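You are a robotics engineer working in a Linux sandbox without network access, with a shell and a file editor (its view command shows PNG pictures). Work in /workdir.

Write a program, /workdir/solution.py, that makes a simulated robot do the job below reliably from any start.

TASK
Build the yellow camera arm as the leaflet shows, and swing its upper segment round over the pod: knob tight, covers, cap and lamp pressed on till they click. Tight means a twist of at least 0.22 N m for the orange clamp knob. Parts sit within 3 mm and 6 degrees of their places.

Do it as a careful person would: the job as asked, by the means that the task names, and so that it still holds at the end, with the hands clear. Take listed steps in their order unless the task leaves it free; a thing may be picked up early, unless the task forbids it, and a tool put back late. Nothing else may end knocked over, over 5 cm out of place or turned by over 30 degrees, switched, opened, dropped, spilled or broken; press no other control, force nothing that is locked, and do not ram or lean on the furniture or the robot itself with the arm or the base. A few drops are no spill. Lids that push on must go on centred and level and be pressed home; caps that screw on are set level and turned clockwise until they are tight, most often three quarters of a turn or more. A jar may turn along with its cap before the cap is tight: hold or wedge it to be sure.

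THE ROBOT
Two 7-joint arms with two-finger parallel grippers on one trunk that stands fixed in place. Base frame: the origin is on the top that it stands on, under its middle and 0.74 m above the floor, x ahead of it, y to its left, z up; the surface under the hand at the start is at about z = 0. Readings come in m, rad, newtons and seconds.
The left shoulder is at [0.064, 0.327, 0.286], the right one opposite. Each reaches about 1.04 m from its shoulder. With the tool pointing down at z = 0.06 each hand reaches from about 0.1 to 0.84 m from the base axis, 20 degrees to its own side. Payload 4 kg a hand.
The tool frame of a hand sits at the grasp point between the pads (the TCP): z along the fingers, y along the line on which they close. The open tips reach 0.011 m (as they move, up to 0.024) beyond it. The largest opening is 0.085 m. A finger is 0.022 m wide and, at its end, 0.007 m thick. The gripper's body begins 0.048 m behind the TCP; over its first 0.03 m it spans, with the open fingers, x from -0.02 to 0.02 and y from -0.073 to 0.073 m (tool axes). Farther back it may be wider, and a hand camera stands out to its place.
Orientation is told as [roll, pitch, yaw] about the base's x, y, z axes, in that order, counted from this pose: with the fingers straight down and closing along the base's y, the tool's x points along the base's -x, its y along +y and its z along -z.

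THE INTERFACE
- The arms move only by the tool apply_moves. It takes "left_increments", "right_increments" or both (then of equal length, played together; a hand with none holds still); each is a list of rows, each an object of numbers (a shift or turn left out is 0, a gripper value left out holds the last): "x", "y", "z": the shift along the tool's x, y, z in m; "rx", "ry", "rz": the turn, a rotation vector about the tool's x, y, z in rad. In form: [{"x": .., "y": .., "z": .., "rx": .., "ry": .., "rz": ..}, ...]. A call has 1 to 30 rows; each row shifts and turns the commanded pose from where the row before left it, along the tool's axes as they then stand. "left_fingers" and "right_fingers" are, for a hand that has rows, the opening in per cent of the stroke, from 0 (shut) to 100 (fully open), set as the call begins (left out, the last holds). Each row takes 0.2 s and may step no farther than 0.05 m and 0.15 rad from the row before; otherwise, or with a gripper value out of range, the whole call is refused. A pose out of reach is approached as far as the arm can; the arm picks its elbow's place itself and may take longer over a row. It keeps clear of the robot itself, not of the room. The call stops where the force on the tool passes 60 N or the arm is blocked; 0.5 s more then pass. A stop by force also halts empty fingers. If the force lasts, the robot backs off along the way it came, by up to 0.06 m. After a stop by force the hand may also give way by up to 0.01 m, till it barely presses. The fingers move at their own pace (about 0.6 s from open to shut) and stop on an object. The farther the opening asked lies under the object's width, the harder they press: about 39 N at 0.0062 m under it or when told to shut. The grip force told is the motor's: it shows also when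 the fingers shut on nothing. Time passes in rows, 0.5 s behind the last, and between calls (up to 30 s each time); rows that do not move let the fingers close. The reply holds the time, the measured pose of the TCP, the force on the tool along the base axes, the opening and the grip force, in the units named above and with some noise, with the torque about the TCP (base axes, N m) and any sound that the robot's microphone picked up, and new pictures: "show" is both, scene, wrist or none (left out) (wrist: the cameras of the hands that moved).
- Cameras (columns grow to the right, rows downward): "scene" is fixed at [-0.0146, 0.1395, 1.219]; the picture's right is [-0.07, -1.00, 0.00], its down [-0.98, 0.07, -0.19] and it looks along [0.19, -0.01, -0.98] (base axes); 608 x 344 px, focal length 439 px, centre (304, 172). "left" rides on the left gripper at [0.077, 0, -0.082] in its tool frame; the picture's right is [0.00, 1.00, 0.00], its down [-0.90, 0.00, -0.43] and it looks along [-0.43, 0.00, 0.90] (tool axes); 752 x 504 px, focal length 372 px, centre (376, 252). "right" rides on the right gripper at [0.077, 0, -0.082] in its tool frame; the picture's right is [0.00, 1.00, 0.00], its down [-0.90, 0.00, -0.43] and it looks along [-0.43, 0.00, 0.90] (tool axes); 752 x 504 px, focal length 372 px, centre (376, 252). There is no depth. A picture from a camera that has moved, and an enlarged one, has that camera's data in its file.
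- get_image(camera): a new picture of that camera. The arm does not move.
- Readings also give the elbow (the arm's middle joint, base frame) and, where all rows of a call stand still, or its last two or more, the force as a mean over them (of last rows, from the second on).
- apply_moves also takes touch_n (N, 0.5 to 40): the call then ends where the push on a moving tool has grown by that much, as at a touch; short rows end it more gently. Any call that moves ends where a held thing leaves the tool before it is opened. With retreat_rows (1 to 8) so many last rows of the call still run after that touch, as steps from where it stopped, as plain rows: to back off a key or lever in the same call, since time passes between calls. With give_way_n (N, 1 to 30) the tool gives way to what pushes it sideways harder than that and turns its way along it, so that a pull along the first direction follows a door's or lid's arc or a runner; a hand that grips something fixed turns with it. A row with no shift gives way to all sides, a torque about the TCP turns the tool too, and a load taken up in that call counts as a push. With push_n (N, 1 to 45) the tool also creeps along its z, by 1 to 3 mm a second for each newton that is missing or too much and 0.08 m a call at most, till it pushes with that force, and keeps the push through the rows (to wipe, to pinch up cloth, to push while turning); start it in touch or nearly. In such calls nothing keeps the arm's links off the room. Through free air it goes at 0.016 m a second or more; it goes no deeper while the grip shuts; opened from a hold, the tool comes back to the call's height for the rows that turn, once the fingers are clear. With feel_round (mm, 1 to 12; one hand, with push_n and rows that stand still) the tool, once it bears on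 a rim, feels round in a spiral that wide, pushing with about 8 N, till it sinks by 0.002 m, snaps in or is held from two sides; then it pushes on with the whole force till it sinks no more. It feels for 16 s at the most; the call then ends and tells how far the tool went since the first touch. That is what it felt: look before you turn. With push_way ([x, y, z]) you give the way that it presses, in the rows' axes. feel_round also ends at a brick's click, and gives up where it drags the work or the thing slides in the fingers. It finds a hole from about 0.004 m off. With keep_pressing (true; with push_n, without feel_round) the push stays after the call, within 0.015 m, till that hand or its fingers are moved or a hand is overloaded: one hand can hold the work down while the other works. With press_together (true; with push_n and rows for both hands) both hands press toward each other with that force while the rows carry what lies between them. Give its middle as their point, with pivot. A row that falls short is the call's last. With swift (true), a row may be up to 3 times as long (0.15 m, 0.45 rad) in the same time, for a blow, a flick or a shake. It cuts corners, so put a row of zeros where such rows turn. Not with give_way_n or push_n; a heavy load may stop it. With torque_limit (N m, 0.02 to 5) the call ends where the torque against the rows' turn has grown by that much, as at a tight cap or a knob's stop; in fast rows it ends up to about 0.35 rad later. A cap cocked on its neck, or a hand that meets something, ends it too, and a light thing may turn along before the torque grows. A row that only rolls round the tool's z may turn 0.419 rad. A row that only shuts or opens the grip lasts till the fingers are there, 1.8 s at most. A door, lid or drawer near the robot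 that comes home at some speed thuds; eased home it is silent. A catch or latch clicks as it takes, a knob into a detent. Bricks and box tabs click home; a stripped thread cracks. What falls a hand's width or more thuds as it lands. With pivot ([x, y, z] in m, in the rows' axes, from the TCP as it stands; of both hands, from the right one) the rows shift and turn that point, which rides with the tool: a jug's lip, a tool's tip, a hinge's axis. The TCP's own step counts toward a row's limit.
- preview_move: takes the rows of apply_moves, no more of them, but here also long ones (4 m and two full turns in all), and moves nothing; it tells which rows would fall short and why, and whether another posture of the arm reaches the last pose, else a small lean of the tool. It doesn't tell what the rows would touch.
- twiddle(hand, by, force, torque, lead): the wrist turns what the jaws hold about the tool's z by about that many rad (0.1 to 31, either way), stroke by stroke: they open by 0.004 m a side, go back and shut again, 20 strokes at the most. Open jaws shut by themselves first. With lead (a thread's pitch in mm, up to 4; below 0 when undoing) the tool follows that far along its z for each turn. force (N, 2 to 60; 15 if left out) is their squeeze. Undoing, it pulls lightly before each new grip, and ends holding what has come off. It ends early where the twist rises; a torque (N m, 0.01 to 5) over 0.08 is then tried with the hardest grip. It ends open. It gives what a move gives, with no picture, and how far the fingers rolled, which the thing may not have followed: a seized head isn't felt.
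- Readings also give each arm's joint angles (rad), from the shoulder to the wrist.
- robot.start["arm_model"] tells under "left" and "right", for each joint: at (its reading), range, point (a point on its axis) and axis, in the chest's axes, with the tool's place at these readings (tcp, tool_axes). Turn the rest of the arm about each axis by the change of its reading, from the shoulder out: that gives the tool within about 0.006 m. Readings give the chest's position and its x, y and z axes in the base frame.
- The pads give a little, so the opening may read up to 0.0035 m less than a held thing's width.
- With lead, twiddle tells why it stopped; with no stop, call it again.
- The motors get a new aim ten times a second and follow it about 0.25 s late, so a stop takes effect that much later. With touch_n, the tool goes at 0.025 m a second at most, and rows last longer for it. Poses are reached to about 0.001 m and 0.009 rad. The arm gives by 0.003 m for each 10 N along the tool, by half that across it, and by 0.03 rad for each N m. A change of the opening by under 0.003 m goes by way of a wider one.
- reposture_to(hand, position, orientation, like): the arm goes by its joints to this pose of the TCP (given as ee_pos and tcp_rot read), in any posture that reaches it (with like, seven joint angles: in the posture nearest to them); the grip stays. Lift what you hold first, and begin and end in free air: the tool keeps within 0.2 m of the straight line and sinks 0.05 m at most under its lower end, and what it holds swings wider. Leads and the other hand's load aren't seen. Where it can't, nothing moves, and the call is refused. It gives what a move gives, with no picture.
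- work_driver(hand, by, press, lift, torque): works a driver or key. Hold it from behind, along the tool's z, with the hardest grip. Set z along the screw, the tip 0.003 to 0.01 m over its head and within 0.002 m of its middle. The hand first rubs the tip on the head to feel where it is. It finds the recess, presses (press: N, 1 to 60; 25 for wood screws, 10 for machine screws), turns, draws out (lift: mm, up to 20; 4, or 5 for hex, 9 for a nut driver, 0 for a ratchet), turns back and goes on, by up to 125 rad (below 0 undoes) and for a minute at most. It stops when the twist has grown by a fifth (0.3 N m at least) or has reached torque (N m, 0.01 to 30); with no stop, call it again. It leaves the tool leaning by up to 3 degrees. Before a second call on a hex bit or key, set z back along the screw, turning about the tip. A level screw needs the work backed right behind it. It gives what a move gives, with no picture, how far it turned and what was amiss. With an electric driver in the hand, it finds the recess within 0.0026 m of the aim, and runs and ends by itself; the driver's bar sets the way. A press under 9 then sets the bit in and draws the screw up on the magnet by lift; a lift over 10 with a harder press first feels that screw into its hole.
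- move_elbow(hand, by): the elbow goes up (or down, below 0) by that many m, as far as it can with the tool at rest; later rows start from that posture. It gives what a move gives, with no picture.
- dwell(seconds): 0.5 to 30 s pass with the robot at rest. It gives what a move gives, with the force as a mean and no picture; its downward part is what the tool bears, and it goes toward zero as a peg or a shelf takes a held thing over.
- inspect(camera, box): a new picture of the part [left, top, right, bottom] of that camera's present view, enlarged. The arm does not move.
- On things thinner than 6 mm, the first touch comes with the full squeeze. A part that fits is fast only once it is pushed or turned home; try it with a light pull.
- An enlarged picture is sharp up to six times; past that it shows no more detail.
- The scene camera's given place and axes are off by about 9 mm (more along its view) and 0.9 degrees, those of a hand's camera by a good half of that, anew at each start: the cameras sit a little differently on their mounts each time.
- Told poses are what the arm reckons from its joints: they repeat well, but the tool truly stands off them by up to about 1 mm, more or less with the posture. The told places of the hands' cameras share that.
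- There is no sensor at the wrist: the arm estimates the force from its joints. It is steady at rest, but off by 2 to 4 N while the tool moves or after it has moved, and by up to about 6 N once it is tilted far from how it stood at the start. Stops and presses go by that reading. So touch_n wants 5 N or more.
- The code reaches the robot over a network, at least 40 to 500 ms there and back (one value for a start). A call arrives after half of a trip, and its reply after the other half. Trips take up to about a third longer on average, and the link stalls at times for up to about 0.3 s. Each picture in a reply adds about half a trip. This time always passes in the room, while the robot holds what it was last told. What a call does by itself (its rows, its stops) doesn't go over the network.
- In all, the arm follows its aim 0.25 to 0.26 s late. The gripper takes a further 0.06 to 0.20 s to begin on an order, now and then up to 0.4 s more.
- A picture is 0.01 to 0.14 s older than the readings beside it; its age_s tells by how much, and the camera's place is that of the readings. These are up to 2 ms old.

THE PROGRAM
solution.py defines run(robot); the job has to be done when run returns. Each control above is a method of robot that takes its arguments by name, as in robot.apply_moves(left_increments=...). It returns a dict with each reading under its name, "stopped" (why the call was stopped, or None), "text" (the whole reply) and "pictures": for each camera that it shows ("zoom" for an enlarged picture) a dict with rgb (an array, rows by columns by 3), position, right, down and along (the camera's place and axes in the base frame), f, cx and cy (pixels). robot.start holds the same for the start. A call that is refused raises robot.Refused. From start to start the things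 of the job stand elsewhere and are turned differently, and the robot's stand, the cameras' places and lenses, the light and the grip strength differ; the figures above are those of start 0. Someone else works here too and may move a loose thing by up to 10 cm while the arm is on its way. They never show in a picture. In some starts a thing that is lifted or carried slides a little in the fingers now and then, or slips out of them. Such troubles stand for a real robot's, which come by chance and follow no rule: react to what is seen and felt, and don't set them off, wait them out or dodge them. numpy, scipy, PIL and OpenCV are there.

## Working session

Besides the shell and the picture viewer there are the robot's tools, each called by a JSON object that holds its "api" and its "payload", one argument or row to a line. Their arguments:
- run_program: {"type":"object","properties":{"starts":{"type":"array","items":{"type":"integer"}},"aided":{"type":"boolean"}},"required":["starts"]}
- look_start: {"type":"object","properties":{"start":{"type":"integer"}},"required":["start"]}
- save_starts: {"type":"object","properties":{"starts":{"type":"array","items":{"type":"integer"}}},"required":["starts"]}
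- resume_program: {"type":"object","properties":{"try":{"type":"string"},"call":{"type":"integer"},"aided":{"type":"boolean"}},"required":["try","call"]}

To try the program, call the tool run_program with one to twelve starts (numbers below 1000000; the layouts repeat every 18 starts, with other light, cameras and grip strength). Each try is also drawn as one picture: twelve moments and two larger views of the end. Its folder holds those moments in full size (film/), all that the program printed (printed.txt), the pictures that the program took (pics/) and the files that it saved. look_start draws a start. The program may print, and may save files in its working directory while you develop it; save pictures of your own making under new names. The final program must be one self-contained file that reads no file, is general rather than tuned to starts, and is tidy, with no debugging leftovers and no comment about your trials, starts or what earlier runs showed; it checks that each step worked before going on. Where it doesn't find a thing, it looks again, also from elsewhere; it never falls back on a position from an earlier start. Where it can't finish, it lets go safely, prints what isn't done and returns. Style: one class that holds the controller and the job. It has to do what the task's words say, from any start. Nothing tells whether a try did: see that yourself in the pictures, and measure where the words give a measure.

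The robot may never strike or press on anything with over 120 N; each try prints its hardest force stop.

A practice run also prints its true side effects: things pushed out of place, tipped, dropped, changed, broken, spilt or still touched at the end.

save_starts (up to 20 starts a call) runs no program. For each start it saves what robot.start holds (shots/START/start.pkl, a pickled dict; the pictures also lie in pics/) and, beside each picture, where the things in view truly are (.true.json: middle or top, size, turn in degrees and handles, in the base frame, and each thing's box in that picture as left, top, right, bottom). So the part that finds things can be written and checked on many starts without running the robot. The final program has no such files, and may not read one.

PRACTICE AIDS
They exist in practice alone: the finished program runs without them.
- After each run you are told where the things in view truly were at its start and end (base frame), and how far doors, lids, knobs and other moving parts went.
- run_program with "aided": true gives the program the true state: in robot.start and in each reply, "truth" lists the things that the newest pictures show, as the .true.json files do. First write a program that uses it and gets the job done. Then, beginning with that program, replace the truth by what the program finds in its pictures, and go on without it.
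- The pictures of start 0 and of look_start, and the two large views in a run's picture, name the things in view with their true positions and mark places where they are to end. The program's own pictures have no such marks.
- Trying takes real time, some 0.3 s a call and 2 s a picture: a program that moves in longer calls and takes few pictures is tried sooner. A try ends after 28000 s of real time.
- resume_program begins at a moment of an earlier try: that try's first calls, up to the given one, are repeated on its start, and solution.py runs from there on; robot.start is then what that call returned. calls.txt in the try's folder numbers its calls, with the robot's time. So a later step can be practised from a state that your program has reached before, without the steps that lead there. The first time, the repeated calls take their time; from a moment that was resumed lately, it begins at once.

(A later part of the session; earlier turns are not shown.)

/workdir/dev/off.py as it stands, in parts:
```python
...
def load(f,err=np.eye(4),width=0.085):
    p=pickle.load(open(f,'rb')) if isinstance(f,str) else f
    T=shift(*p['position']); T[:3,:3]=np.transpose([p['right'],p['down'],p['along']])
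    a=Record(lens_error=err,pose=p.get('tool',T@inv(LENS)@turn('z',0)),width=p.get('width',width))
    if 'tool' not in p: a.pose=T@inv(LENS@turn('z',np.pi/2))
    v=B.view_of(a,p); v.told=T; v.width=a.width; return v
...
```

```bash
cd /workdir && cat dev/src/30_motion.py
```

```text
class CameraArmBuilder:
    """The controller of both arms, their eyes, and the job."""

    def __init__(self, robot):
        self.robot = robot
        self.arms = [self.describe_arm(side) for side in ('left', 'right')]
        self.poses = {}
        self.clutter = None
        self.random = np.random.default_rng(0)
        self.note(robot.start)

    # ---- Talking to the robot

    def note(self, reply):
        for arm in self.arms:
            arm.q = np.array(reply[arm.side + '_joint angles'])
            arm.width = reply[arm.side + '_width']
            arm.pose = shift(*reply[arm.side + '_ee_pos'])
            arm.pose[:3, :3] = Rotation.from_euler('xyz', reply[arm.side + '_tcp_rot']).as_matrix() * (-1, 1, -1)
        return reply

    def call(self, control, **arguments):
        return self.note(getattr(self.robot, control)(**arguments))

    def play(self, arm, steps, opening=None, **options):
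        """Plays rows of six numbers; ends early where the robot stops a call."""
        rows = [dict(zip(('x', 'y', 'z', 'rx', 'ry', 'rz'), map(float, step))) for step in steps]
        if opening is not None:
            options[arm.side + '_fingers'] = float(np.clip(100 * opening / FULLY_OPEN, 0, 100))
        for first in range(0, len(rows), 30):
            reply = self.call('apply_moves', **{arm.side + '_increments': rows[first:first + 30]}, **options)
            if reply['stopped']:
                break
        return reply

    def glide(self, arm, *targets, pace=0.04, **options):
        """Moves the tool along straight lines through these poses, by at most `pace` a row."""
        poses = [arm.pose]
        for target in targets:
            step = step_of(inv(poses[-1]) @ target)
            count = int(max(norm(step[:3]) / pace, norm(step[3:]) / 0.14)) + 1
            poses += list(poses[-1] @ motion(np.arange(1, count + 1)[:, None] / count * step))
        poses = np.array(poses)
        return self.play(arm, step_of(inv(poses[:-1]) @ poses[1:]), **options)

    # ---- Kinematics

    def describe_arm(self, side):
        """Turns the robot's arm model back to zero joint angles, where the arm stands straight up."""
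        model = self.robot.start['arm_model'][side]
        points, axes = np.array(model['point'] + [model['tcp']]), np.array(model['axis'])
        tool = np.eye(4)
        tool[:3, :3] = np.transpose(model['tool_axes'])
        for i in reversed(range(7)):
            back = Rotation.from_rotvec(-model['at'][i] * axes[i] / norm(axes[i])).as_matrix()
            points[i:] = (points[i:] - points[i]) @ back.T + points[i]
            axes[i:] = axes[i:] @ back.T
            tool[:3, :3] = back @ tool[:3, :3]
        points += self.robot.start['chest position']
        return Record(side=side, base=points[0], links=shift(*np.diff(points, axis=0).T), tool=np.round(tool),
                      sign=np.sign(axes[:, 1] + axes[:, 2]), limits=np.array(model['range']),
                      shoulder=np.array([*points[0, :2], points[1, 2]]), lengths=np.diff(points[1::2, 2]),
                      lens_error=np.eye(4), held=None, hold=None)

    @staticmethod
    def forward(arm, q):
        """The tool's pose, the joints' places with the TCP, and the joints' axes."""
        frame = shift(*arm.base)
        places, axes = [], []
        for i in range(7):
            frame = frame @ turn('zy'[i % 2], q[..., i] * arm.sign[i])
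            places.append(frame[..., :3, 3])
            axes.append(frame[..., :3, 2 - i % 2] * arm.sign[i])
            frame = frame @ arm.links[i]
        return frame @ arm.tool, np.stack(places + [frame[..., :3, 3]], -2), np.stack(axes, -2)

    def approach(self, arm, q, target, rounds, free=1.0):
        """Least joint motion towards a pose, which is also how the robot follows rows."""
        for _ in range(rounds):
            pose, places, axes = self.forward(arm, q)
            jacobian = np.concatenate([np.cross(axes, places[..., 7:, :] - places[..., :7, :]), axes], -1) * free
            twist = np.cross(pose[..., :3, :3], target[..., :3, :3], axis=-2).sum(-1) / 2
            error = np.concatenate([target[..., :3, 3] - pose[..., :3, 3], twist], -1)
            normal = np.swapaxes(jacobian, -1, -2) @ jacobian + 1e-5 * np.eye(6)
            q = q + (jacobian @ np.linalg.solve(normal, error[..., None]))[..., 0]
        return q

    def inverse(self, arm, targets):
        """Joint angles with the elbow up for many tool poses, and how far they stay from the limits."""
        upper, fore, hand = arm.lengths
        wrist = targets[:, :3, 3] - hand * targets[:, :3, 2] - arm.shoulder
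        span = norm(wrist, axis=1)
        elbow = np.arccos(np.clip((span ** 2 - upper ** 2 - fore ** 2) / (2 * upper * fore), -1, 0.999))
        lean = np.arccos(wrist[:, 2] / span) - np.arctan2(fore * np.sin(elbow), upper + fore * np.cos(elbow))
        rest = inv(turn('z', heading(wrist)) @ turn('y', lean + elbow)) @ targets @ inv(arm.tool)
        side = np.where(rest[:, 0, 2] < 0, -1, 1)
        q = np.stack([heading(wrist), lean, 0 * lean, elbow, np.arctan2(side * rest[:, 1, 2], side * rest[:, 0, 2]),
                      side * np.arccos(np.clip(rest[:, 2, 2], -1, 1)),
                      np.arctan2(side * rest[:, 2, 1], -side * rest[:, 2, 0])], -1) * arm.sign
        q = self.approach(arm, q, targets, 3, free=(np.arange(7) != 2)[:, None])
        missed = norm(self.forward(arm, q)[0] - targets, axis=(1, 2)) > 0.003
        return q, np.where(missed, -1, self.slack(arm, q))

    @staticmethod
    def slack(arm, q):
        """The least angle to a joint limit, a stretched elbow or a straight wrist."""
        limits = np.minimum(q - arm.limits[:, 0], arm.limits[:, 1] - q).min(-1)
        return np.minimum(limits, np.minimum(q[..., 3] - 0.3, abs(q[..., 5]) - 0.25))

    # ---- Keeping clear of things

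    @staticmethod
    def rod(one, other, radius):
        along = np.subtract(other, one)
        pose = shift(*np.add(one, other) / 2) @ turn('z', heading(along)) @ turn('y', np.arccos(along[2] / norm(along)))
        return pose, (0, 0, radius, norm(along) / 2)

    def obstacles(self, arm, skip, with_other):
        """Everything in the way as prisms: a pose, and half sides of the core, radius and half height."""
        prisms = [self.rod(*piece) for piece in MAST]
        for each in self.arms:
            foot = each.shoulder * (1, 1, 0)
            extra = 0.0 if each is arm else 0.01
            prisms += [self.rod(foot, each.shoulder, 0.055 + extra),
                       self.rod(each.shoulder - (0, 0, 0.055), each.shoulder + (0, 0, 0.06), 0.085 + extra)]
            if each is not arm and with_other:
                pose, places, _ = self.forward(each, each.q)
                prisms += [self.rod(places[i], places[i + 2], 0.07) for i in (1, 3)]
                prisms += [self.rod(places[i] - (0, 0, 0.08), places[i] + (0, 0, 0.08), 0.085) for i in (3, 5)]
                prisms.append((pose @ shift(0.025, 0, -0.14), (0.02, 0.01, 0.07, 0.17)))
        for name, pose in self.poses.items():
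            if name not in skip and name != arm.held:
                prisms += [(pose @ shift(*s.at[:2], (s.low + s.high) / 2), (*s.core, s.radius, (s.high - s.low) / 2))
                           for s in SHAPES[name] if not s.hollow]
        return inv([pose for pose, _ in prisms]).astype('f4'), np.array([size for _, size in prisms], 'f4')

    @staticmethod
    def hand_balls(width):
        finger = FINGER_BALLS + (0, width / 2, fingertip(width), 0)
        return np.vstack([finger * (x, y, 1, 1) for x in (1, -1) for y in (1, -1)] + [HAND_BALLS])

    @staticmethod
    def load_balls(name, hold):
        """Balls round a held part, in the tool's frame."""
        balls = []
        for s in SHAPES[name]:
            along = np.linspace(-s.core[0], s.core[0], 1 + int(s.core[0] / 0.015))
            radius = max(s.radius + s.core[1], min((s.high - s.low) / 2, 0.012))
            heights = np.unique(np.clip([s.low + radius / 2, s.high - radius / 2], s.low, s.high))
            balls += [(*carry(hold, s.at + (x, 0, z))[0], radius) for x in along for z in heights if not s.hollow]
        return np.array(balls)

    def room_distance(self, points):
        """Distance to the bench, the wall behind it, and the leaflet and other things that stand about."""
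        distance = points[..., 2]
        if 'rig' not in self.poses:
            return distance - 0.27
        depth = (points - self.poses['rig'][:3, 3]) @ self.poses['rig'][:3, 0]
        behind = np.maximum((distance - 1.4 * (depth - 0.055)) / 1.72, distance - 0.275)
        if self.clutter is not None:
            behind = np.maximum(behind, self.on_map(self.clutter, points))
        return np.minimum(np.minimum(distance, behind), 0.285 - depth)

    def clearance(self, arm, q, width, load=None, skip=(), with_other=True):
        """The least distance of arm, hand and load from everything else, for many postures."""
        pose, places, _ = self.forward(arm, q)
        balls = self.hand_balls(width) if load is None else np.vstack([self.hand_balls(width), load])
        one, other, share = LINK_BALLS[:, 0].astype(int), LINK_BALLS[:, 1].astype(int), LINK_BALLS[:, 2:3]
        centres = np.concatenate([carry(pose, balls[:, :3]), places[:, one] * (1 - share) + places[:, other] * share], 1)
        frames, sizes = self.obstacles(arm, skip, with_other)
        points = centres.astype('f4')
        x, y, z = (abs(points @ frames[:, i, :3].T + frames[:, i, 3]) for i in range(3))
        radial = np.sqrt(np.maximum(x - sizes[:, 0], 0) ** 2 + np.maximum(y - sizes[:, 1], 0) ** 2) - sizes[:, 2]
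        things = np.sqrt((np.maximum(radial, 0) ** 2 + np.maximum(z - sizes[:, 3], 0) ** 2).min(-1))
        radii = np.concatenate([balls[:, 3], LINK_BALLS[:, 3]])
        return (np.minimum(things, self.room_distance(centres)) - radii).min(-1)

    # ---- Travelling

    def path_is_free(self, arm, path, margin=0.02):
        """Whether a row of postures keeps its margin; near tight ends it only has to gain room."""
        load = self.load_balls(arm.held, arm.hold) if arm.held else None
        clear = self.clearance(arm, path, arm.width, load)
        tool = self.forward(arm, path)[0][:, :3, 3]
        first, last = (clear[end] + 0.15 * norm(tool - tool[end], axis=1) - 0.003 for end in (0, -1))
        return np.all(clear >= np.minimum(margin, np.minimum(first, last)))

    def line(self, arm, one, other):
        """Postures on the straight line between two, a row apart."""
        poses = self.forward(arm, np.linspace(one, other, 9))[0]
        steps = step_of(inv(poses[:-1]) @ poses[1:])
        count = 8 * max(norm(steps[:, :3], axis=1).max() / 0.042, norm(steps[:, 3:], axis=1).max() / 0.135)
        return np.linspace(one, other, int(count) + 2)

    @staticmethod
    def tucked(azimuth, roll, lean=-0.1):
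        """A posture with the hand drawn in and up, pointing down."""
        return np.array([azimuth, lean, 0, 1.7, 0, np.pi - 1.7 - lean, roll])

    def route(self, arm, goal):
        """The shortest free chain of straight joint moves, over lifted and drawn-in postures."""
        ends = np.array([arm.q, goal])
        lifted, slack = self.inverse(arm, (shift(z=[[0.05], [0.11], [0.19]]) @ self.forward(arm, ends)[0]).reshape(-1, 4, 4))
        nodes = [*ends, *lifted[slack > 0]]
        for q in ends:
            nodes += [q + share * (self.tucked(q[0], q[6]) - q) for share in (0.3, 0.6, 1)]
        for extra in (0, 25, 50):
            nodes += [self.tucked(self.random.uniform(ends[:, 0].min() - 0.5, ends[:, 0].max() + 0.5),
                                  self.random.uniform(-2.5, 2.5), self.random.uniform(-0.6, 0.3)) for _ in range(extra)]
            clear = self.clearance(arm, np.array(nodes), arm.width) > 0.015
            nodes = nodes[:2] + [q for q, free in zip(nodes[2:], clear[2:]) if free and self.slack(arm, q) > -0.2]
            cost = norm(np.array(nodes)[:, None] - nodes, axis=2) + 0.3
            free = {}
            while len(free) < 150:
                previous = dijkstra(cost, indices=1, return_predecessors=True)[1]
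                if previous[0] < 0:
                    break
                chain = [0]
                while chain[-1] != 1:
                    chain.append(previous[chain[-1]])
                for leg in zip(chain, chain[1:]):
                    if leg not in free:
                        free[leg] = self.path_is_free(arm, self.line(arm, nodes[leg[0]], nodes[leg[1]]))
                    if not free[leg]:
                        cost[leg] = cost[leg[::-1]] = 0
                        break
                else:
                    return [nodes[i] for i in chain[1:]]
        return None

    def follow(self, arm, goal):
        """One straight joint move: by rows where the elbow won't wander, else joint by joint."""
        path = self.line(arm, arm.q, goal)
        poses = self.forward(arm, path)[0]
        expected = [arm.q]
        for pose in poses[1:]:
            expected.append(self.approach(arm, expected[-1], pose, 2))
        expected = np.array(expected)
        rows_work = self.slack(arm, expected).min() > 0.02 and self.path_is_free(arm, expected, 0.015)
        drift = abs(expected[-1] - goal).max()
        if not rows_work or drift > 0.45 or self.slack(arm, expected[-1]) < min(0.25, self.slack(arm, goal) - 0.03):
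            pieces = int(norm(np.diff(poses[:, :3, 3], axis=0), axis=1).sum() / 0.6) + 1
            try:
                for q in np.linspace(arm.q, goal, pieces + 1)[1:]:
                    pose = self.forward(arm, q)[0]
                    angles = Rotation.from_matrix(pose[:3, :3] * (-1, 1, -1)).as_euler('xyz')
                    reply = self.call('reposture_to', hand=arm.side, position=pose[:3, 3].tolist(),
                                      orientation=angles.tolist(), like=q.tolist())
                    if reply['stopped']:
                        break
                return reply
            except self.robot.Refused:
                if not rows_work:
                    raise RuntimeError('the robot refuses the way') from None
                poses = self.forward(arm, self.line(arm, arm.q, goal))[0]
        return self.glide(arm, *poses[1:], pace=0.048)

    def other(self, arm):
        return self.arms[arm is self.arms[0]]

    def park(self, arm, away_from):
        """Draws an arm in and turns it away from these postures of the other one."""
        worker, now = self.other(arm), arm.q
        options = np.array([self.tucked(azimuth, roll, lean) for azimuth in np.arange(-2.7, 2.8, 0.3)
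                            for lean in (-0.1, -0.45) for roll in {np.clip(now[6], -2.4, 2.4), 0}])
        options = options[self.clearance(arm, options, arm.width) > 0.03]
        costs = norm(options - now, axis=1)
        for i in np.argsort(costs):
            if costs[i] > costs.min():
                break
            arm.q = options[i]
            room = self.clearance(worker, away_from, worker.width) - np.minimum(
                self.clearance(worker, away_from, worker.width, with_other=False), 0.08)
            costs[i] += 100 * max(0, -room.min())
        arm.q = now
        for q in self.route(arm, options[costs.argmin()]) or []:
            self.follow(arm, q)

    def travel(self, arm, goal, then=()):
        """Takes an arm to a posture; the other makes room for that and for the postures `then`."""
        needed = np.array([*np.linspace(arm.q, goal, 6)[1:], *then])
        alone = np.minimum(self.clearance(arm, needed, arm.width, with_other=False), 0.04)
        if np.any(self.clearance(arm, needed, arm.width) < alone):
            self.park(self.other(arm), needed)
        chain = self.route(arm, goal)
        if chain is None:
            raise RuntimeError(f'no free way for the {arm.side} arm')
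        for q in chain:
            reply = self.follow(arm, q)
            if reply['stopped'] or norm(arm.pose - self.forward(arm, q)[0]) > 0.06:
                raise RuntimeError(f'the {arm.side} arm was held up on its way')
```

```bash
cd /workdir && cat dev/src/40_edges.py dev/common.py dev/f3.py dev/off.py dev/fake.py
```

```text
    # ---- Pictures

    def view_of(self, arm, picture):
        pose = shift(*picture['position'])
        pose[:3, :3] = np.transpose([picture['right'], picture['down'], picture['along']])
        image = cv2.GaussianBlur(np.sqrt(picture['rgb'].astype('f4') / 255), (0, 0), 0.7)
        return Record(pose=pose @ arm.lens_error, f=picture['f'], centre=np.array([picture['cx'], picture['cy']]) - 0.5,
                      rgb=picture['rgb'], image=image, tool=arm.pose,
                      gripper=GRIPPER_BOXES + (0, arm.width / 2, fingertip(arm.width)))

    @staticmethod
    def pixels(view, points):
        local = (points - view.pose[:3, 3]) @ view.pose[:3, :3]
        return view.centre + view.f * local[..., :2] / np.maximum(local[..., 2:], 0.01)

    @staticmethod
    def on_level(view, pixels, height):
        """Where the rays through these pixels meet a level plane."""
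        rays = (pixels - view.centre) / view.f @ view.pose[:3, :2].T + view.pose[:3, 2]
        return view.pose[:3, 3] + rays * (height - view.pose[2, 3]) / np.minimum(rays[..., 2:], -0.01)

    def in_sight(self, view, points, border=3):
        """Whether points are in the picture and not behind the gripper."""
        pixels = self.pixels(view, points)
        framed = np.all((pixels > border) & (pixels < np.array(view.rgb.shape[1::-1]) - border), -1)
        eye = carry(inv(view.tool), view.pose[:3, 3])[0] * (1, 0, 1)
        rays = carry(inv(view.tool), points) - eye
        rays[..., 1] = abs(rays[..., 1]) + 1e-9
        for corners in view.gripper:
            one, other = (corners[0] - eye) / rays, (corners[1] - eye) / rays
            enters, leaves = np.minimum(one, other).max(-1), np.maximum(one, other).min(-1)
            framed &= (enters > leaves) | (enters > 0.99) | (leaves < 0)
        return framed

    # ---- Fitting shapes to the edges in pictures

    @staticmethod
    def inside(shape, points):
        filled = np.zeros(points.shape[:-1], bool)
        for s in shape:
            near = np.nonzero((points[..., 2] > s.low) & (points[..., 2] < s.high))
            local = points[near] - s.at
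            radial = norm(np.maximum(abs(local[:, :2]) - s.core, 0), axis=1)
            hit = s.section[((local[:, 2] - s.low) / GRAIN + 0.5).astype(int),
                            np.minimum(radial / GRAIN + 0.5, s.section.shape[1] - 1).astype(int)] & (radial < s.radius)
            filled[near] = filled[near] & ~hit if s.hollow else filled[near] | hit
        return filled

    @staticmethod
    def contours(s, eye, spacing):
        """Points and directions along the sharp edges and the outline of one solid, seen from `eye`."""
        def spread(length):
            count = int(round(length / spacing))
            return (np.arange(count) + 0.5) / max(count, 1)

        sides = np.diff(s.profile, axis=0, append=s.profile[:1])
        normals = sides[:, ::-1] * (1, -1) / norm(sides, axis=1, keepdims=True)
        corners = np.array([(1, 1), (-1, 1), (-1, -1), (1, -1)]) * s.core
        eye = eye - s.at
        found = []
        for (radius, height), side, normal, before in zip(s.profile, sides, normals, np.roll(normals, 1, 0)):
            if radius == 0:
                continue
            angles, centres = [], []
            for k, (corner, following) in enumerate(zip(corners, np.roll(corners, -1, 0))):
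                arc, straight = spread(radius * np.pi / 2), spread(norm(following - corner))
                angles += [(k + arc) * np.pi / 2, (k + 1 + 0 * straight) * np.pi / 2]
                centres += [corner + 0 * arc[:, None], corner + straight[:, None] * (following - corner)]
            angles, centres = np.concatenate(angles), np.concatenate(centres)
            out = np.stack([np.cos(angles), np.sin(angles)], 1)
            sight = np.stack([np.sum((eye[:2] - centres) * out, 1) - radius, eye[2] - height + 0 * angles], 1)
            edge = ((sight @ normal) * (sight @ before) < 0) | (normal @ before < 0.8)
            found.append(np.column_stack([centres + radius * out, height + 0 * angles, -out[:, 1], out[:, 0], 0 * angles])[edge])
            along = spread(norm(side))[:, None]
            for k, corner in enumerate(corners if len(along) and abs(normal[0]) > 0.2 else ()):
                away = eye[:2] - corner
                cosine = (radius - normal[1] * (eye[2] - height) / normal[0]) / norm(away)
                for angle in heading(away) + np.array([1, -1]) * np.arccos(cosine) if abs(cosine) < 1 else ():
                    if angle % (2 * np.pi) // (np.pi / 2) == k:
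                        out = np.array([np.cos(angle), np.sin(angle)])
                        way = np.array([*side[0] * out, side[1]])
                        found.append(np.hstack([(*(corner + radius * out), height) + along * way, 0 * along + way / norm(way)]))
        return np.vstack(found) + (*s.at, 0, 0, 0)

    def visible_edges(self, view, bodies, hiders, near):
        """Points and directions, in the base frame, along those edges of the bodies that the camera sees."""
        eye = view.pose[:3, 3]
        edges = []
        for shape, pose in bodies:
            spacing = np.clip(5 * norm(eye - near[0]) / view.f, 0.001, 0.004)
            local = np.vstack([self.contours(s, carry(inv(pose), eye)[0], spacing) for s in shape])
            edges.append(np.hstack([carry(pose, local[:, :3]), local[:, 3:] @ pose[:3, :3].T]))
        edges = np.vstack(edges)
        edges = edges[(norm(edges[:, :3] - near[0], axis=1) < near[1]) & self.in_sight(view, edges[:, :3])]
        edges = edges[::len(edges) // 1200 + 1]
        toward = (eye - edges[:, :3]) / norm(eye - edges[:, :3], axis=1, keepdims=True)
        rays = edges[:, None, :3] + RAY_STEPS[:, None] * toward[:, None]
        hidden = abs(np.sum(toward * edges[:, 3:], 1)) > 0.97
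        for shape, pose in [*bodies, *hiders]:
            hidden |= self.inside(shape, carry(inv(pose), rays)).any(1)
        return edges[~hidden]

    def picture_edges(self, view, edges, frame):
        """Pixels and normals of edges, and how the pixels move with the six motions of a frame."""
        points = edges[:, :3]
        pixels = self.pixels(view, points)
        along = self.pixels(view, points + 1e-4 * edges[:, 3:]) - pixels
        normals = along[:, ::-1] * (1, -1) / norm(along, axis=1, keepdims=True)
        moved = self.pixels(view, carry(frame @ motion(1e-5 * np.eye(6)) @ inv(frame), points))
        return pixels, normals, np.moveaxis(moved - pixels, 0, -1) / 1e-5

    @staticmethod
    def nearest_edges(view, pixels, normals, reach):
        """For each pixel the way along its normal to the likeliest edge, and that edge's strength up to 1."""
        offsets = np.arange(-int(4 * reach) - 3, int(4 * reach) + 4) / 2
        spots = pixels[:, None] + offsets[:, None] * normals[:, None]
        colours = sum(cv2.remap(view.image, (spots + side * normals[:, None, ::-1] * (1, -1)).astype('f4'), None,
                                cv2.INTER_LINEAR, borderMode=cv2.BORDER_REPLICATE) for side in (-1.3, 0, 1.3)) / 3
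        slope = norm(colours[:, 2:] - colours[:, :-2], axis=2)
        left, peak, right, offsets = slope[:, :-2], slope[:, 1:-1], slope[:, 2:], offsets[2:-2]
        strength = peak ** 2 / (peak ** 2 + 0.025 ** 2) * ((peak >= left) & (peak > right))
        best = np.arange(len(pixels)), (strength * np.exp(-0.5 * (offsets / reach) ** 2)).argmax(1)
        between = (right - left)[best] / np.maximum((2 * peak - left - right)[best], 1e-9) / 4
        return offsets[best[1]] + np.clip(between, -0.25, 0.25), strength[best]

    def search_edges(self, view, edges, frame, spread):
        """The motion of a frame, within twice its spread, that lays the most edge points on edges."""
        pixels, normals, moves = self.picture_edges(view, edges[::len(edges) // 250 + 1], frame)
        rates = np.sqrt(np.mean(np.sum(moves ** 2, 1), 0))
        ranges, best, twice = 2 * spread * rates, np.zeros(6), 2 * heading(normals).astype('f4')
        while True:
            stride = 1.5
            while np.prod(2 * (ranges // stride) + 1) > 4000:
                stride *= 1.1
            grid = [np.linspace(-r, r, 2 * int(r // stride) + 1) * (r >= stride) for r in ranges]
            steps = best + np.stack(np.meshgrid(*grid), -1).reshape(-1, 6) / rates
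            spots = [pixels[:, i].astype('f4') + steps.astype('f4') @ moves[:, i].T.astype('f4') for i in (0, 1)]
            size = view.rgb.shape[1::-1]
            low = [int(np.clip(s.min() - 3, 0, n - 8)) for s, n in zip(spots, size)]
            high = [int(np.clip(s.max() + 4, a + 8, n)) for s, n, a in zip(spots, size, low)]
            crop = view.image[low[1]:high[1], low[0]:high[0]]
            across, down = (cv2.Sobel(crop, cv2.CV_32F, *order, scale=1 / 8) for order in ((1, 0), (0, 1)))
            even, odd = np.sum(across ** 2 - down ** 2, 2), 2 * np.sum(across * down, 2)
            energy = np.sum(across ** 2 + down ** 2, 2)
            even, odd = (cv2.GaussianBlur(part / (energy + 0.03 ** 2), (0, 0), stride / 2.5) for part in (even, odd))
            u, v = (np.clip(s - a + 0.5, 0, b - a - 1).astype(int) for s, a, b in zip(spots, low, high))
            scores = np.maximum(even[v, u] * np.cos(twice) + odd[v, u] * np.sin(twice), 0).mean(1)
            best = steps[np.argmax(scores * (1 - 0.012 * np.sum((steps / np.maximum(spread, 1e-9)) ** 2, 1)))]
            if stride < 2 or np.all(ranges <= 2.2 * stride):
                return best
            ranges = np.minimum(ranges, 2.2 * stride)

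    def fit(self, sights, frame, spread, hiders=(), within=1.0, search=True):
        """Moves bodies together till their edges lie on those in the pictures.

        `sights` pairs views with their bodies, and `spread` is the doubt about each of the six motions of
        `frame`. Only edges `within` that distance of the frame count. The result has the move in the base
        frame, the share of edge points that found an edge, their number, and the doubt that is left.
        """
        spread, step = np.array(spread, float), np.zeros(6)
        result = Record(move=np.eye(4), step=step, support=0.0, count=0, doubt=spread)
        for stage in ['search'] * search + ['settle']:
            start = frame @ motion(step) @ inv(frame)
            near = (start @ frame)[:3, 3], within
            seen = [(view, self.visible_edges(view, [(shape, start @ pose) for shape, pose in bodies], hiders, near))
                    for view, bodies in sights]
            seen = [(view, edges) for view, edges in seen if len(edges) > 8]
            if not seen:
                return result
            if stage == 'search':
                step = self.search_edges(*seen[0], frame, spread)
        for reach in np.geomspace(2, 0.7, 7):
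            move = frame @ motion(step) @ inv(frame) @ inv(start)
            rows, gaps, strengths = [], [], []
            for view, edges in seen:
                moved = np.hstack([carry(move, edges[:, :3]), edges[:, 3:] @ move[:3, :3].T])
                pixels, normals, moves = self.picture_edges(view, moved, frame)
                gap, strength = self.nearest_edges(view, pixels, normals, reach)
                rows.append(np.einsum('ni,nij->nj', normals, moves) * spread)
                gaps.append(gap)
                strengths.append(strength)
            rows, gaps, strengths = np.vstack(rows), np.concatenate(gaps), np.concatenate(strengths)
            weights = 0.3 * strengths * np.exp(-0.5 * (gaps / reach) ** 2)
            doubt = inv(rows.T * weights @ rows + np.eye(6))
            step = step + spread * (doubt @ (rows.T @ (weights * gaps) - step / np.maximum(spread, 1e-9)))
        return Record(move=frame @ motion(step) @ inv(frame), step=step, count=len(gaps),
                      support=np.mean(strengths * (abs(gaps) < 1.2)), doubt=spread * np.sqrt(np.diag(doubt)))
import pickle, time, os
from PIL import Image
NAMES={'bronze thrust ring':'ring','yellow jointed arm':'arm','red locating pin':'pin','test pod':'pod','thick washer':'washer','nylon sleeve':'sleeve','round camera':'camera','orange clamp knob':'knob','long cable cover':'long','short cable cover':'short','grey elbow cap':'cap','green signal lamp':'lamp','parts holder':'holder'}
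class Dev(CameraArmBuilder):
    """Logs calls, keeps pictures."""
    def log(self,*a):
        with open('log.txt','a') as f: print('%6.1f'%getattr(self,'now',0),*a,file=f)
    def call(self,control,**k):
        self.ncall=getattr(self,'ncall',0)+1
        try: r=super().call(control,**k)
        except self.robot.Refused as e:
            self.log('REFUSED',control,str(e)[:300]); raise
        self.now=r['time']; self.last=r
        side=k.get('hand') or ('left' if 'left_increments' in k else 'right')
        arm=self.arms[side=='right']
        known=('time','left_','right_','chest','left joints','right joints')
        extra=[l for l in r['text'].split('\n') if l and not l.startswith(known)]
        opts={a:(len(b) if a.endswith('increments') else np.round(b,3).tolist() if not isinstance(b,(str,bool)) else b) for a,b in k.items() if a not in('like','position','orientation','hand')}
        self.log(' ',control[:5],side[0],' '.join('%s=%s'%(a.replace(side+'_','')[:9],b) for a,b in opts.items()),'p',np.round(arm.pose[:3,3]*1000,1).tolist(),'w%.1f'%(arm.width*1000),'g%.0f'%r[side+'_gripper_force'],'F',r[side+'_ft_force'],'q3 %.2f'%arm.q[2],'STOP' if r['stopped'] else '',' | '.join(e[:260] for e in extra if not e.startswith(('pic','Pic','scene','truth'))))
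        return r
    def keep(self,pic,name,**more):
        pickle.dump(dict(pic,**more),open(name+'.pkl','wb'))
    def truth_poses(self,truth):
        for t in truth:
            if t['name'] in NAMES:
                n=NAMES[t['name']]
                self.poses[n]=shift(*t['centre'])@turn('z',t['yaw']*DEG)@turn('y',t['tilt']*DEG)@shift(z=-t['size'][2]/2)
from off import *
F=[block(4.7,0.15,1.65,at=(0,18.75),core=(6.3,14.05)),block(4.7,1.65,6.75,at=(0,18.75),core=(6.3,14.05)),block(0.3,6.75,13.5,at=(0,21.4),core=(7,15))]
SIGHT=shift(z=0.005)@turn('y',-41*DEG)
def calib(vs):
    sights=[]
    for v in vs:
        w=Record(**vars(v)); w.gripper=(); w.pose=inv(v.tool)@v.pose; w.tool=np.eye(4)
        sights.append((w,[(F,turn('z',k*np.pi)@shift(0,v.width/2,fingertip(v.width))@turn('x',-np.pi/2)) for k in (0,1)]))
    move=np.eye(4)
    for spread in ([7,7,8,0,0,0],[.7,.7,2,0,6,8],[.5,.5,1,6,6,6]):
        r=B.fit([(v,[(s,move@p) for s,p in b]) for v,b in sights],move@SIGHT,np.array(spread)*MM); move=r.move@move
    frame=sights[0][0].pose
    return inv(frame)@inv(move)@frame, r
if __name__=='__main__':
  ref=pickle.load(open('ba_ref.pkl','rb'))
  for (st,h),E in ref.items():
    k0=1 if h=='l' else 8
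    V=[load(f'/workdir/runs/010_start{st}/fing_{h}_{k:02d}.pkl') for k in range(k0,k0+7)]
    for sel in([0],[2],[0,2],[2,0]):
        e,r=calib([V[i] for i in sel]); lens=inv(V[0].tool)@V[0].told
        print(st,h,'%-10s'%sel,step_of(lens@e@inv(lens@E))*np.repeat([1000,1/DEG],3),'sup %.2f'%r.support)
  log,pics=pickle.load(open('/workdir/runs/009_start0/data.pkl','rb')); out={}
  for h in('left','right'):
    V=[]
    for hh,p,(t,R),w,q in pics[10:]:
        if hh==h: T=shift(*t); T[:3,:3]=R; V.append(load(dict(p,tool=T,width=w)))
    for s in (V[:1],V[1:],V):
        e,r=calib(s); print(h,step_of(e)*np.repeat([1000,1/DEG],3),r.support)
    out[h]=e
  pickle.dump(out,open('cal0.pkl','wb'))
"""offline helpers"""
import os; os.environ['OMP_NUM_THREADS']=os.environ['OPENBLAS_NUM_THREADS']='1'
import sys,pickle,glob,time,os; sys.path.insert(0,'/workdir/dev')
from fake import Fake
from core import *
import core
np.set_printoptions(precision=2,suppress=True,linewidth=170)
B=CameraArmBuilder(Fake(0))
def load(f,err=np.eye(4),width=0.085):
    p=pickle.load(open(f,'rb')) if isinstance(f,str) else f
    T=shift(*p['position']); T[:3,:3]=np.transpose([p['right'],p['down'],p['along']])
    a=Record(lens_error=err,pose=p.get('tool',T@inv(LENS)@turn('z',0)),width=p.get('width',width))
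    if 'tool' not in p: a.pose=T@inv(LENS@turn('z',np.pi/2))
    v=B.view_of(a,p); v.told=T; v.width=a.width; return v
def draw(view,bodies,hiders=(),scale=1,gamma=0.75,crop=True,size=None):
    e=B.visible_edges(view,bodies,hiders,(bodies[0][1][:3,3],9))
    px=B.pixels(view,e[:,:3]); im=(255*(view.rgb/255.)**gamma).astype('u1')
    lo=np.array([0,0]);hi=np.array(im.shape[1::-1])
    if crop and len(px): lo=np.maximum(px.min(0)-12,0).astype(int); hi=np.minimum(px.max(0)+12,hi).astype(int)
    im=im[lo[1]:hi[1],lo[0]:hi[0]]
    if size: scale=min(size[0]/im.shape[1],size[1]/im.shape[0])
    im=cv2.resize(im,None,fx=scale,fy=scale,interpolation=cv2.INTER_CUBIC)
    for u,v in (px-lo+0.5)*scale-0.5: cv2.circle(im,(int(u*16),int(v*16)),12,(255,0,255),-1,cv2.LINE_AA,4)
    return im
def sheet(ims,cols,size,names=None,out='/workdir/dev/t.png'):
    W=np.zeros((size[1]*((len(ims)+cols-1)//cols),size[0]*cols,3),'u1')
    for i,m in enumerate(ims):
        m=m[:size[1],:size[0]].copy()
        if names: cv2.putText(m,names[i],(2,12),0,0.45,(255,255,0))
        W[i//cols*size[1]:,i%cols*size[0]:][:m.shape[0],:m.shape[1]]=m
    cv2.imwrite(out,W[...,::-1])
def ortho(view,O,ex,ez,xr,zr,res,step,gamma=0.7):
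    xs=np.arange(xr[0],xr[1],res); zs=np.arange(zr[1],zr[0],-res)
    P=np.asarray(O)+MM*(xs[None,:,None]*np.asarray(ex)+zs[:,None,None]*np.asarray(ez))
    im=cv2.remap(view.rgb,B.pixels(view,P).astype('f4'),None,cv2.INTER_CUBIC)
    im=(255*(im/255.)**gamma).astype(np.uint8); ov=im.copy()
    for x in np.arange(np.ceil(xr[0]/step)*step,xr[1],step):
        u=int(round((x-xr[0])/res)); cv2.line(ov,(u,0),(u,im.shape[0]),(255,0,0),1); cv2.putText(im,'%d'%round(x),(u+1,10),0,0.35,(255,255,0))
    for z in np.arange(np.ceil(zr[0]/step)*step,zr[1],step):
        v=int(round((zr[1]-z)/res)); cv2.line(ov,(0,v),(im.shape[1],v),(255,0,0),1); cv2.putText(im,'%d'%round(z),(0,v-1),0,0.35,(255,255,0))
    return cv2.addWeighted(im,0.75,ov,0.25,0)
import pickle,json,glob,numpy as np,sys,time
sys.path.insert(0,'/workdir'); sys.path.insert(0,'/workdir/dev')
class Fake:
    class Refused(Exception): pass
    def __init__(s,i):
        s.start=pickle.load(open(f'/workdir/shots/{i}/start.pkl','rb'))
        d={}
        for f in glob.glob(f'/workdir/shots/{i}/pics/*.true.json'):
            for t in json.load(open(f))['things']: d[t['name']]=t
        s.start['truth']=list(d.values())
```

View /workdir/start0/pics/000_scene.png

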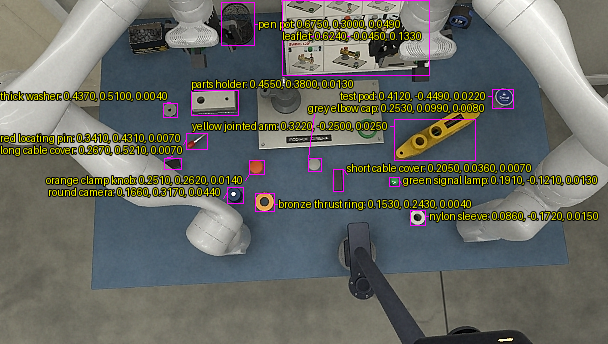

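View /workdir/start0/pics/000_right.png

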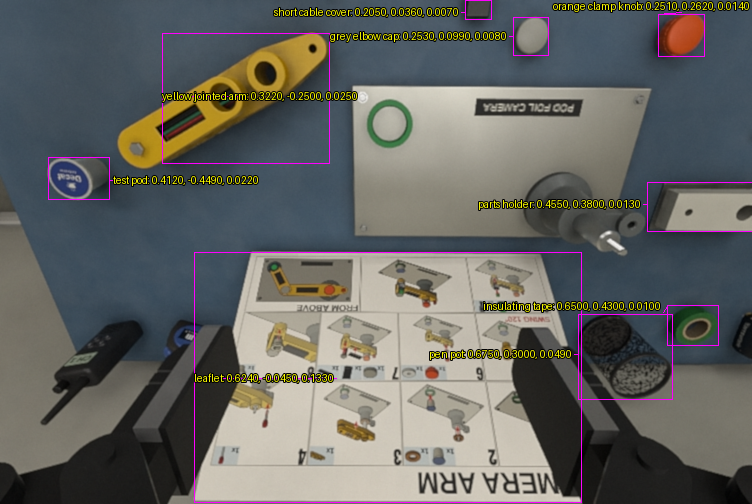

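View /workdir/start0/pics/000_left.png

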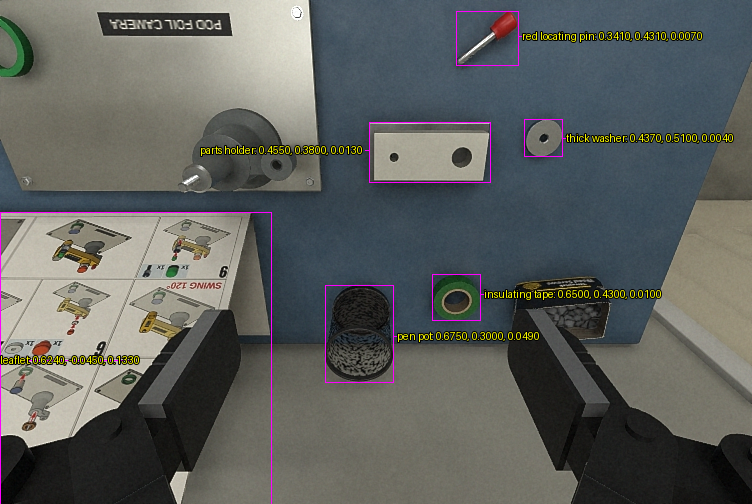

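```bash
cd /workdir && cat dev/t_data.py dev/sf.py dev/pm.py | head -150; python3 -c "
import json
for t in json.load(open('shots/0/pics/000_scene.true.json'))['things']: print(t)
" | cut -c1-260
```

```text
def cam_of(pic):
    T=shift(*pic['position']); T[:3,:3]=np.transpose([pic['right'],pic['down'],pic['along']]); return T
class Data(Dev):
    def view(self,arm,P,dist,beta,yaws,name,half=0.04,off=0.0):
        T=shift(*P)@turn('z',np.array(yaws))@DOWN@turn('y',(beta-25.5)*DEG)@turn('y',off*DEG)@shift(z=-dist)@turn('y',-off*DEG)@inv(LENS)
        q,sl=self.inverse(arm,T); cl=self.clearance(arm,q,arm.width,with_other=False)
        cost=norm(q-arm.q,axis=1)+1000*((sl<0.1)|(cl<0.012))
        if cost.min()>500: self.log('no view',name); return
        try: self.travel(arm,q[cost.argmin()])
        except RuntimeError as e: self.log('fail',name,e); return
        self.call('dwell',seconds=0.5)
        pic=self.robot.get_image(camera=arm.side)['pictures'][arm.side]
        self.keep(pic,name+'_w',tool=arm.pose,width=arm.width,q=arm.q)
        c=carry(inv(cam_of(pic)),np.array(P))[0]; u,v=pic['cx']+pic['f']*c[0]/c[2],pic['cy']+pic['f']*c[1]/c[2]
        hh=max(42,half*pic['f']/c[2]); w=hh*752/504; u=np.clip(u,w,752-w); v=np.clip(v,hh,504-hh)
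        z=self.robot.inspect(camera=arm.side,box=[int(u-w),int(v-hh),int(u+w),int(v+hh)])['pictures']['zoom']
        self.keep(z,name,tool=arm.pose,width=arm.width,q=arm.q)
    def fingers(self,arm):
        for w in (0.085,0.06,0.04,0.022,0.0,0.04,0.085):
            self.play(arm,[np.zeros(6)],opening=w); self.call('dwell',seconds=0.5)
            hw=max(110,int(w*1600+130)); 
            z=self.robot.inspect(camera=arm.side,box=[376-hw,max(0,min(250,504-int(hw*1.34))),376+hw,min(504,250+int(hw*1.34))])['pictures']['zoom']
            self.k=getattr(self,'k',0)+1
            self.keep(z,'fing_%s_%02d'%(arm.side[0],self.k),tool=arm.pose,width=arm.width,q=arm.q)
def run(robot):
    b=Data(robot); b.truth_poses(robot.start['truth']); b.poses['rig']=shift(0.455,0.165,0)
    L,R=b.arms
    for a in (L,R): b.travel(a,b.tucked(0,1.5))
    sides=robot.start['time']==0 and abs(robot.start['pictures']['scene']['position'][2]-1.219)<0.002
    seat=(0.355,-0.055,0.015)
    if sides:
        al=np.arange(0,360,10)*DEG
        for a,names in((R,['pod','sleeve','lamp','short','cap']),(L,['knob','ring','camera','long','washer','pin'])):
            for n in names:
                if n not in b.poses: continue
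                P=carry(b.poses[n],np.array([0,0,SHAPES[n][0].high/2]))[0]
                for arm in (a,b.other(a)):
                    b.view(arm,P,0.2,-38,al,'side_'+n,half=0.055 if n in('camera','long') else 0.035,off=-14)
                    if os.path.exists('side_'+n+'.pkl'): break
        b.view(L,(0.455,0.185,0.1),0.22,-55,[-0.3,0,0.3],'side_post',half=0.09,off=-8)
        b.view(R,seat,0.2,-40,al,'side_seat',half=0.035,off=-12)
        return
    for a in (L,R):
        b.view(a,seat,0.3,25,np.arange(0,360,20)*DEG,'cal_%s_0'%a.side[0])
        b.fingers(a)
        for i,(d,be,yaw) in enumerate([(0.2,0,0),(0.2,0,70),(0.2,0,140),(0.2,0,210),(0.2,0,280),(0.35,25,300),(0.35,25,200),(0.3,50,100),(0.3,50,0),(0.2,-15,-60)]):
            P=seat if i<5 or i==9 else (0.4,0.05,0.03)
            b.view(a,P,d,be,np.array([0,15,-15])*DEG+yaw*DEG,'cal_%s_%d'%(a.side[0],i+1),half=0.04 if P is seat else 0.15)
    # how calls chain
    a=R; b.travel(a,b.inverse(a,(shift(0.35,-0.3,0.2)@DOWN)[None])[0][0])
    for i in range(4): b.play(a,[[0,0,0.0,0,0,0]])
    for i in range(4): b.play(a,[[0.0004,0,0.0,0,0,0]])
    T=shift(0.4,-0.25,0.15)@DOWN
    for i in range(3): b.glide(a,T); b.log(np.round(step_of(inv(T)@a.pose)*1000,1))
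    b.call('move_elbow',hand='right',by=-0.03); b.call('move_elbow',hand='right',by=0.2)
from off import *
from scipy.spatial import cKDTree
def shapefit(groups,make,P,sig=None,rounds=(3,2.2,1.6,1.2,1,0.8,0.8),nuis=0.0007,verbose=True):
    """groups: list of (pose, pose spread, [views]); make(P)->list of (shape, relpose)."""
    names=list(P); P=dict(P); sig={n:(sig or {}).get(n,1.0) for n in names}; P0=dict(P)
    views=[(g,v) for g,(T,sp,V) in enumerate(groups) for v in V]
    poses=[T for T,_,_ in groups]; off=np.zeros((len(views),3)); nP,nG=len(names),len(groups); N=nP+6*nG+3*len(views)
    for reach in rounds:
        base=make(P); pert=[make(dict(P,**{n:P[n]+0.004})) for n in names]
        H=np.zeros((N,N)); g_=np.zeros(N); sup=[]
        for k,(g,v) in enumerate(views):
            T=shift(*off[k])@poses[g]; eye=v.pose[:3,3]; sp=np.clip(5*norm(eye-T[:3,3])/v.f,0.001,0.004)
            e=B.visible_edges(v,[(s,T@r) for s,r in base],(),(T[:3,3],9))
            if len(e)<10: continue
            def allp(bodies): return np.vstack([carry(T@r,np.vstack([B.contours(s,carry(inv(T@r),eye)[0],sp) for s in sh])[:,:3]) for sh,r in bodies])
            px,nm,mv=B.picture_edges(v,e,T); gap,st=B.nearest_edges(v,px,nm,reach)
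            J=np.zeros((len(e),N)); Jp=np.einsum('ni,nij->nj',nm,mv); Jw=Jp[:,:3]@T[:3,:3].T
            for i,b in enumerate(pert):
                A=allp(b); d,j=cKDTree(A).query(e[:,:3]); J[:,i]=np.sum(Jw*(A[j]-e[:,:3]),1)*(d<3e-5)/0.004
            J[:,nP+6*g:nP+6*g+6]=Jp; J[:,nP+6*nG+3*k:][:,:3]=Jw
            w=0.3*st*np.exp(-0.5*(gap/reach)**2); H+=J.T*w@J; g_+=J.T@(w*gap); sup.append(np.mean(st*(abs(gap)<1.2)))
        s=np.r_[[sig[n] for n in names],np.concatenate([sp for _,sp,_ in groups]),np.full(3*len(views),nuis)]+1e-9
        cur=np.r_[[P[n]-P0[n] for n in names],np.zeros(6*nG),off.ravel()]
        C=inv(H*s*s[:,None]+np.eye(N)); d=s*(C@(s*g_-cur/s))
        for i,n in enumerate(names): P[n]+=d[i]
        poses=[T@motion(d[nP+6*g:nP+6*g+6]) for g,T in enumerate(poses)]; off+=d[nP+6*nG:].reshape(-1,3)
    sd=s*np.sqrt(np.diag(C))
    if verbose: print(' '.join('%s=%.2f(%.1f)'%(n,P[n],sd[i]) for i,n in enumerate(names)),'| sup %.2f'%np.mean(sup))
    return P,poses,[(v,[(s,shift(*off[k])@poses[g]@r) for s,r in make(P)]) for k,(g,v) in enumerate(views)]
import sys,pickle
from PIL import Image, ImageDraw
import numpy as np
# usage: pm.py cols width files.pkl...  -> dev/t.png (gamma lifted)
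cols,w=int(sys.argv[1]),int(sys.argv[2]); fs=sys.argv[3:]; h=w*504//752
W=Image.new('RGB',(w*cols,h*((len(fs)+cols-1)//cols)))
for i,f in enumerate(fs):
    a=pickle.load(open(f,'rb'))['rgb']; m=Image.fromarray((255*(a/255.)**0.75).astype('u1')).resize((w,h),Image.LANCZOS); ImageDraw.Draw(m).text((2,2),f.split('/')[-1][:-4],fill=(255,255,0))
    W.paste(m,((i%cols)*w,(i//cols)*h))
W.save('/workdir/dev/t.png')
{'name': 'bronze thrust ring', 'centre': [0.153, 0.243, 0.004], 'size': [0.05, 0.05, 0.008], 'yaw': 167.0, 'tilt': 0, 'foot_top_z': [0.0, 0.008], 'box': [255, 193, 274, 211]}
{'name': 'yellow jointed arm', 'centre': [0.322, -0.25, 0.025], 'size': [0.263, 0.051, 0.05], 'yaw': -63.0, 'tilt': 0, 'foot_top_z': [0.0, 0.05], 'box': [394, 119, 475, 160]}
{'name': 'red locating pin', 'centre': [0.341, 0.431, 0.007], 'size': [0.018, 0.018, 0.064], 'yaw': -141.0, 'tilt': 84, 'foot_top_z': [-0.006, 0.021], 'box': [186, 133, 207, 149]}
{'name': 'test pod', 'centre': [0.412, -0.449, 0.022], 'size': [0.05, 0.05, 0.045], 'yaw': -97.0, 'tilt': 0, 'foot_top_z': [0.0, 0.045], 'box': [492, 89, 513, 108]}
{'name': 'thick washer', 'centre': [0.437, 0.51, 0.004], 'size': [0.037, 0.037, 0.008], 'yaw': -132.0, 'tilt': 0, 'foot_top_z': [0.0, 0.008], 'box': [163, 103, 177, 117]}
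{'name': 'nylon sleeve', 'centre': [0.086, -0.172, 0.015], 'size': [0.039, 0.039, 0.03], 'yaw': 97.0, 'tilt': 0, 'foot_top_z': [0.0, 0.03], 'box': [410, 210, 425, 225]}
{'name': 'round camera', 'centre': [0.166, 0.317, 0.044], 'size': [0.038, 0.038, 0.088], 'yaw': 138.0, 'tilt': 0, 'foot_top_z': [0.0, 0.088], 'box': [227, 187, 243, 203]}
{'name': 'orange clamp knob', 'centre': [0.251, 0.262, 0.014], 'size': [0.039, 0.039, 0.027], 'yaw': 94.0, 'tilt': 0, 'foot_top_z': [0.0, 0.027], 'box': [249, 160, 264, 174]}
{'name': 'long cable cover', 'centre': [0.267, 0.521, 0.007], 'size': [0.086, 0.026, 0.013], 'yaw': -76.0, 'tilt': 0, 'foot_top_z': [0.0, 0.013], 'box': [164, 158, 181, 169]}
{'name': 'short cable cover', 'centre': [0.205, 0.036, 0.007], 'size': [0.062, 0.026, 0.013], 'yaw': -1.0, 'tilt': 0, 'foot_top_z': [0.0, 0.013], 'box': [333, 169, 343, 191]}
{'name': 'grey elbow cap', 'centre': [0.253, 0.099, 0.008], 'size': [0.036, 0.036, 0.015], 'yaw': -119.0, 'tilt': 0, 'foot_top_z': [0.0, 0.015], 'box': [308, 158, 321, 171]}
{'name': 'green signal lamp', 'centre': [0.191, -0.121, 0.013], 'size': [0.024, 0.024, 0.026], 'yaw': 177.0, 'tilt': 0, 'foot_top_z': [0.0, 0.026], 'box': [389, 177, 399, 186]}
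{'name': 'parts holder', 'centre': [0.455, 0.38, 0.013], 'size': [0.136, 0.068, 0.026], 'yaw': -90.0, 'tilt': 0, 'foot_top_z': [0.0, 0.026], 'box': [191, 90, 238, 115]}
{'name': 'pen pot', 'centre': [0.675, 0.3, 0.049], 'size': [0.08, 0.08, 0.098], 'yaw': -90.0, 'tilt': 0, 'foot_top_z': [0.0, 0.098], 'box': [221, 2, 254, 45]}
{'name': 'leaflet', 'centre': [0.624, -0.045, 0.133], 'size': [0.42, 0.193, 0.265], 'yaw': -90.0, 'tilt': 0, 'foot_top_z': [0.0, 0.265], 'box': [282, 0, 429, 75]}
{'name': 'insulating tape', 'centre': [0.65, 0.43, 0.01], 'size': [0.062, 0.062, 0.019], 'yaw': -90.0, 'tilt': 0, 'foot_top_z': [0.0, 0.019]}
```

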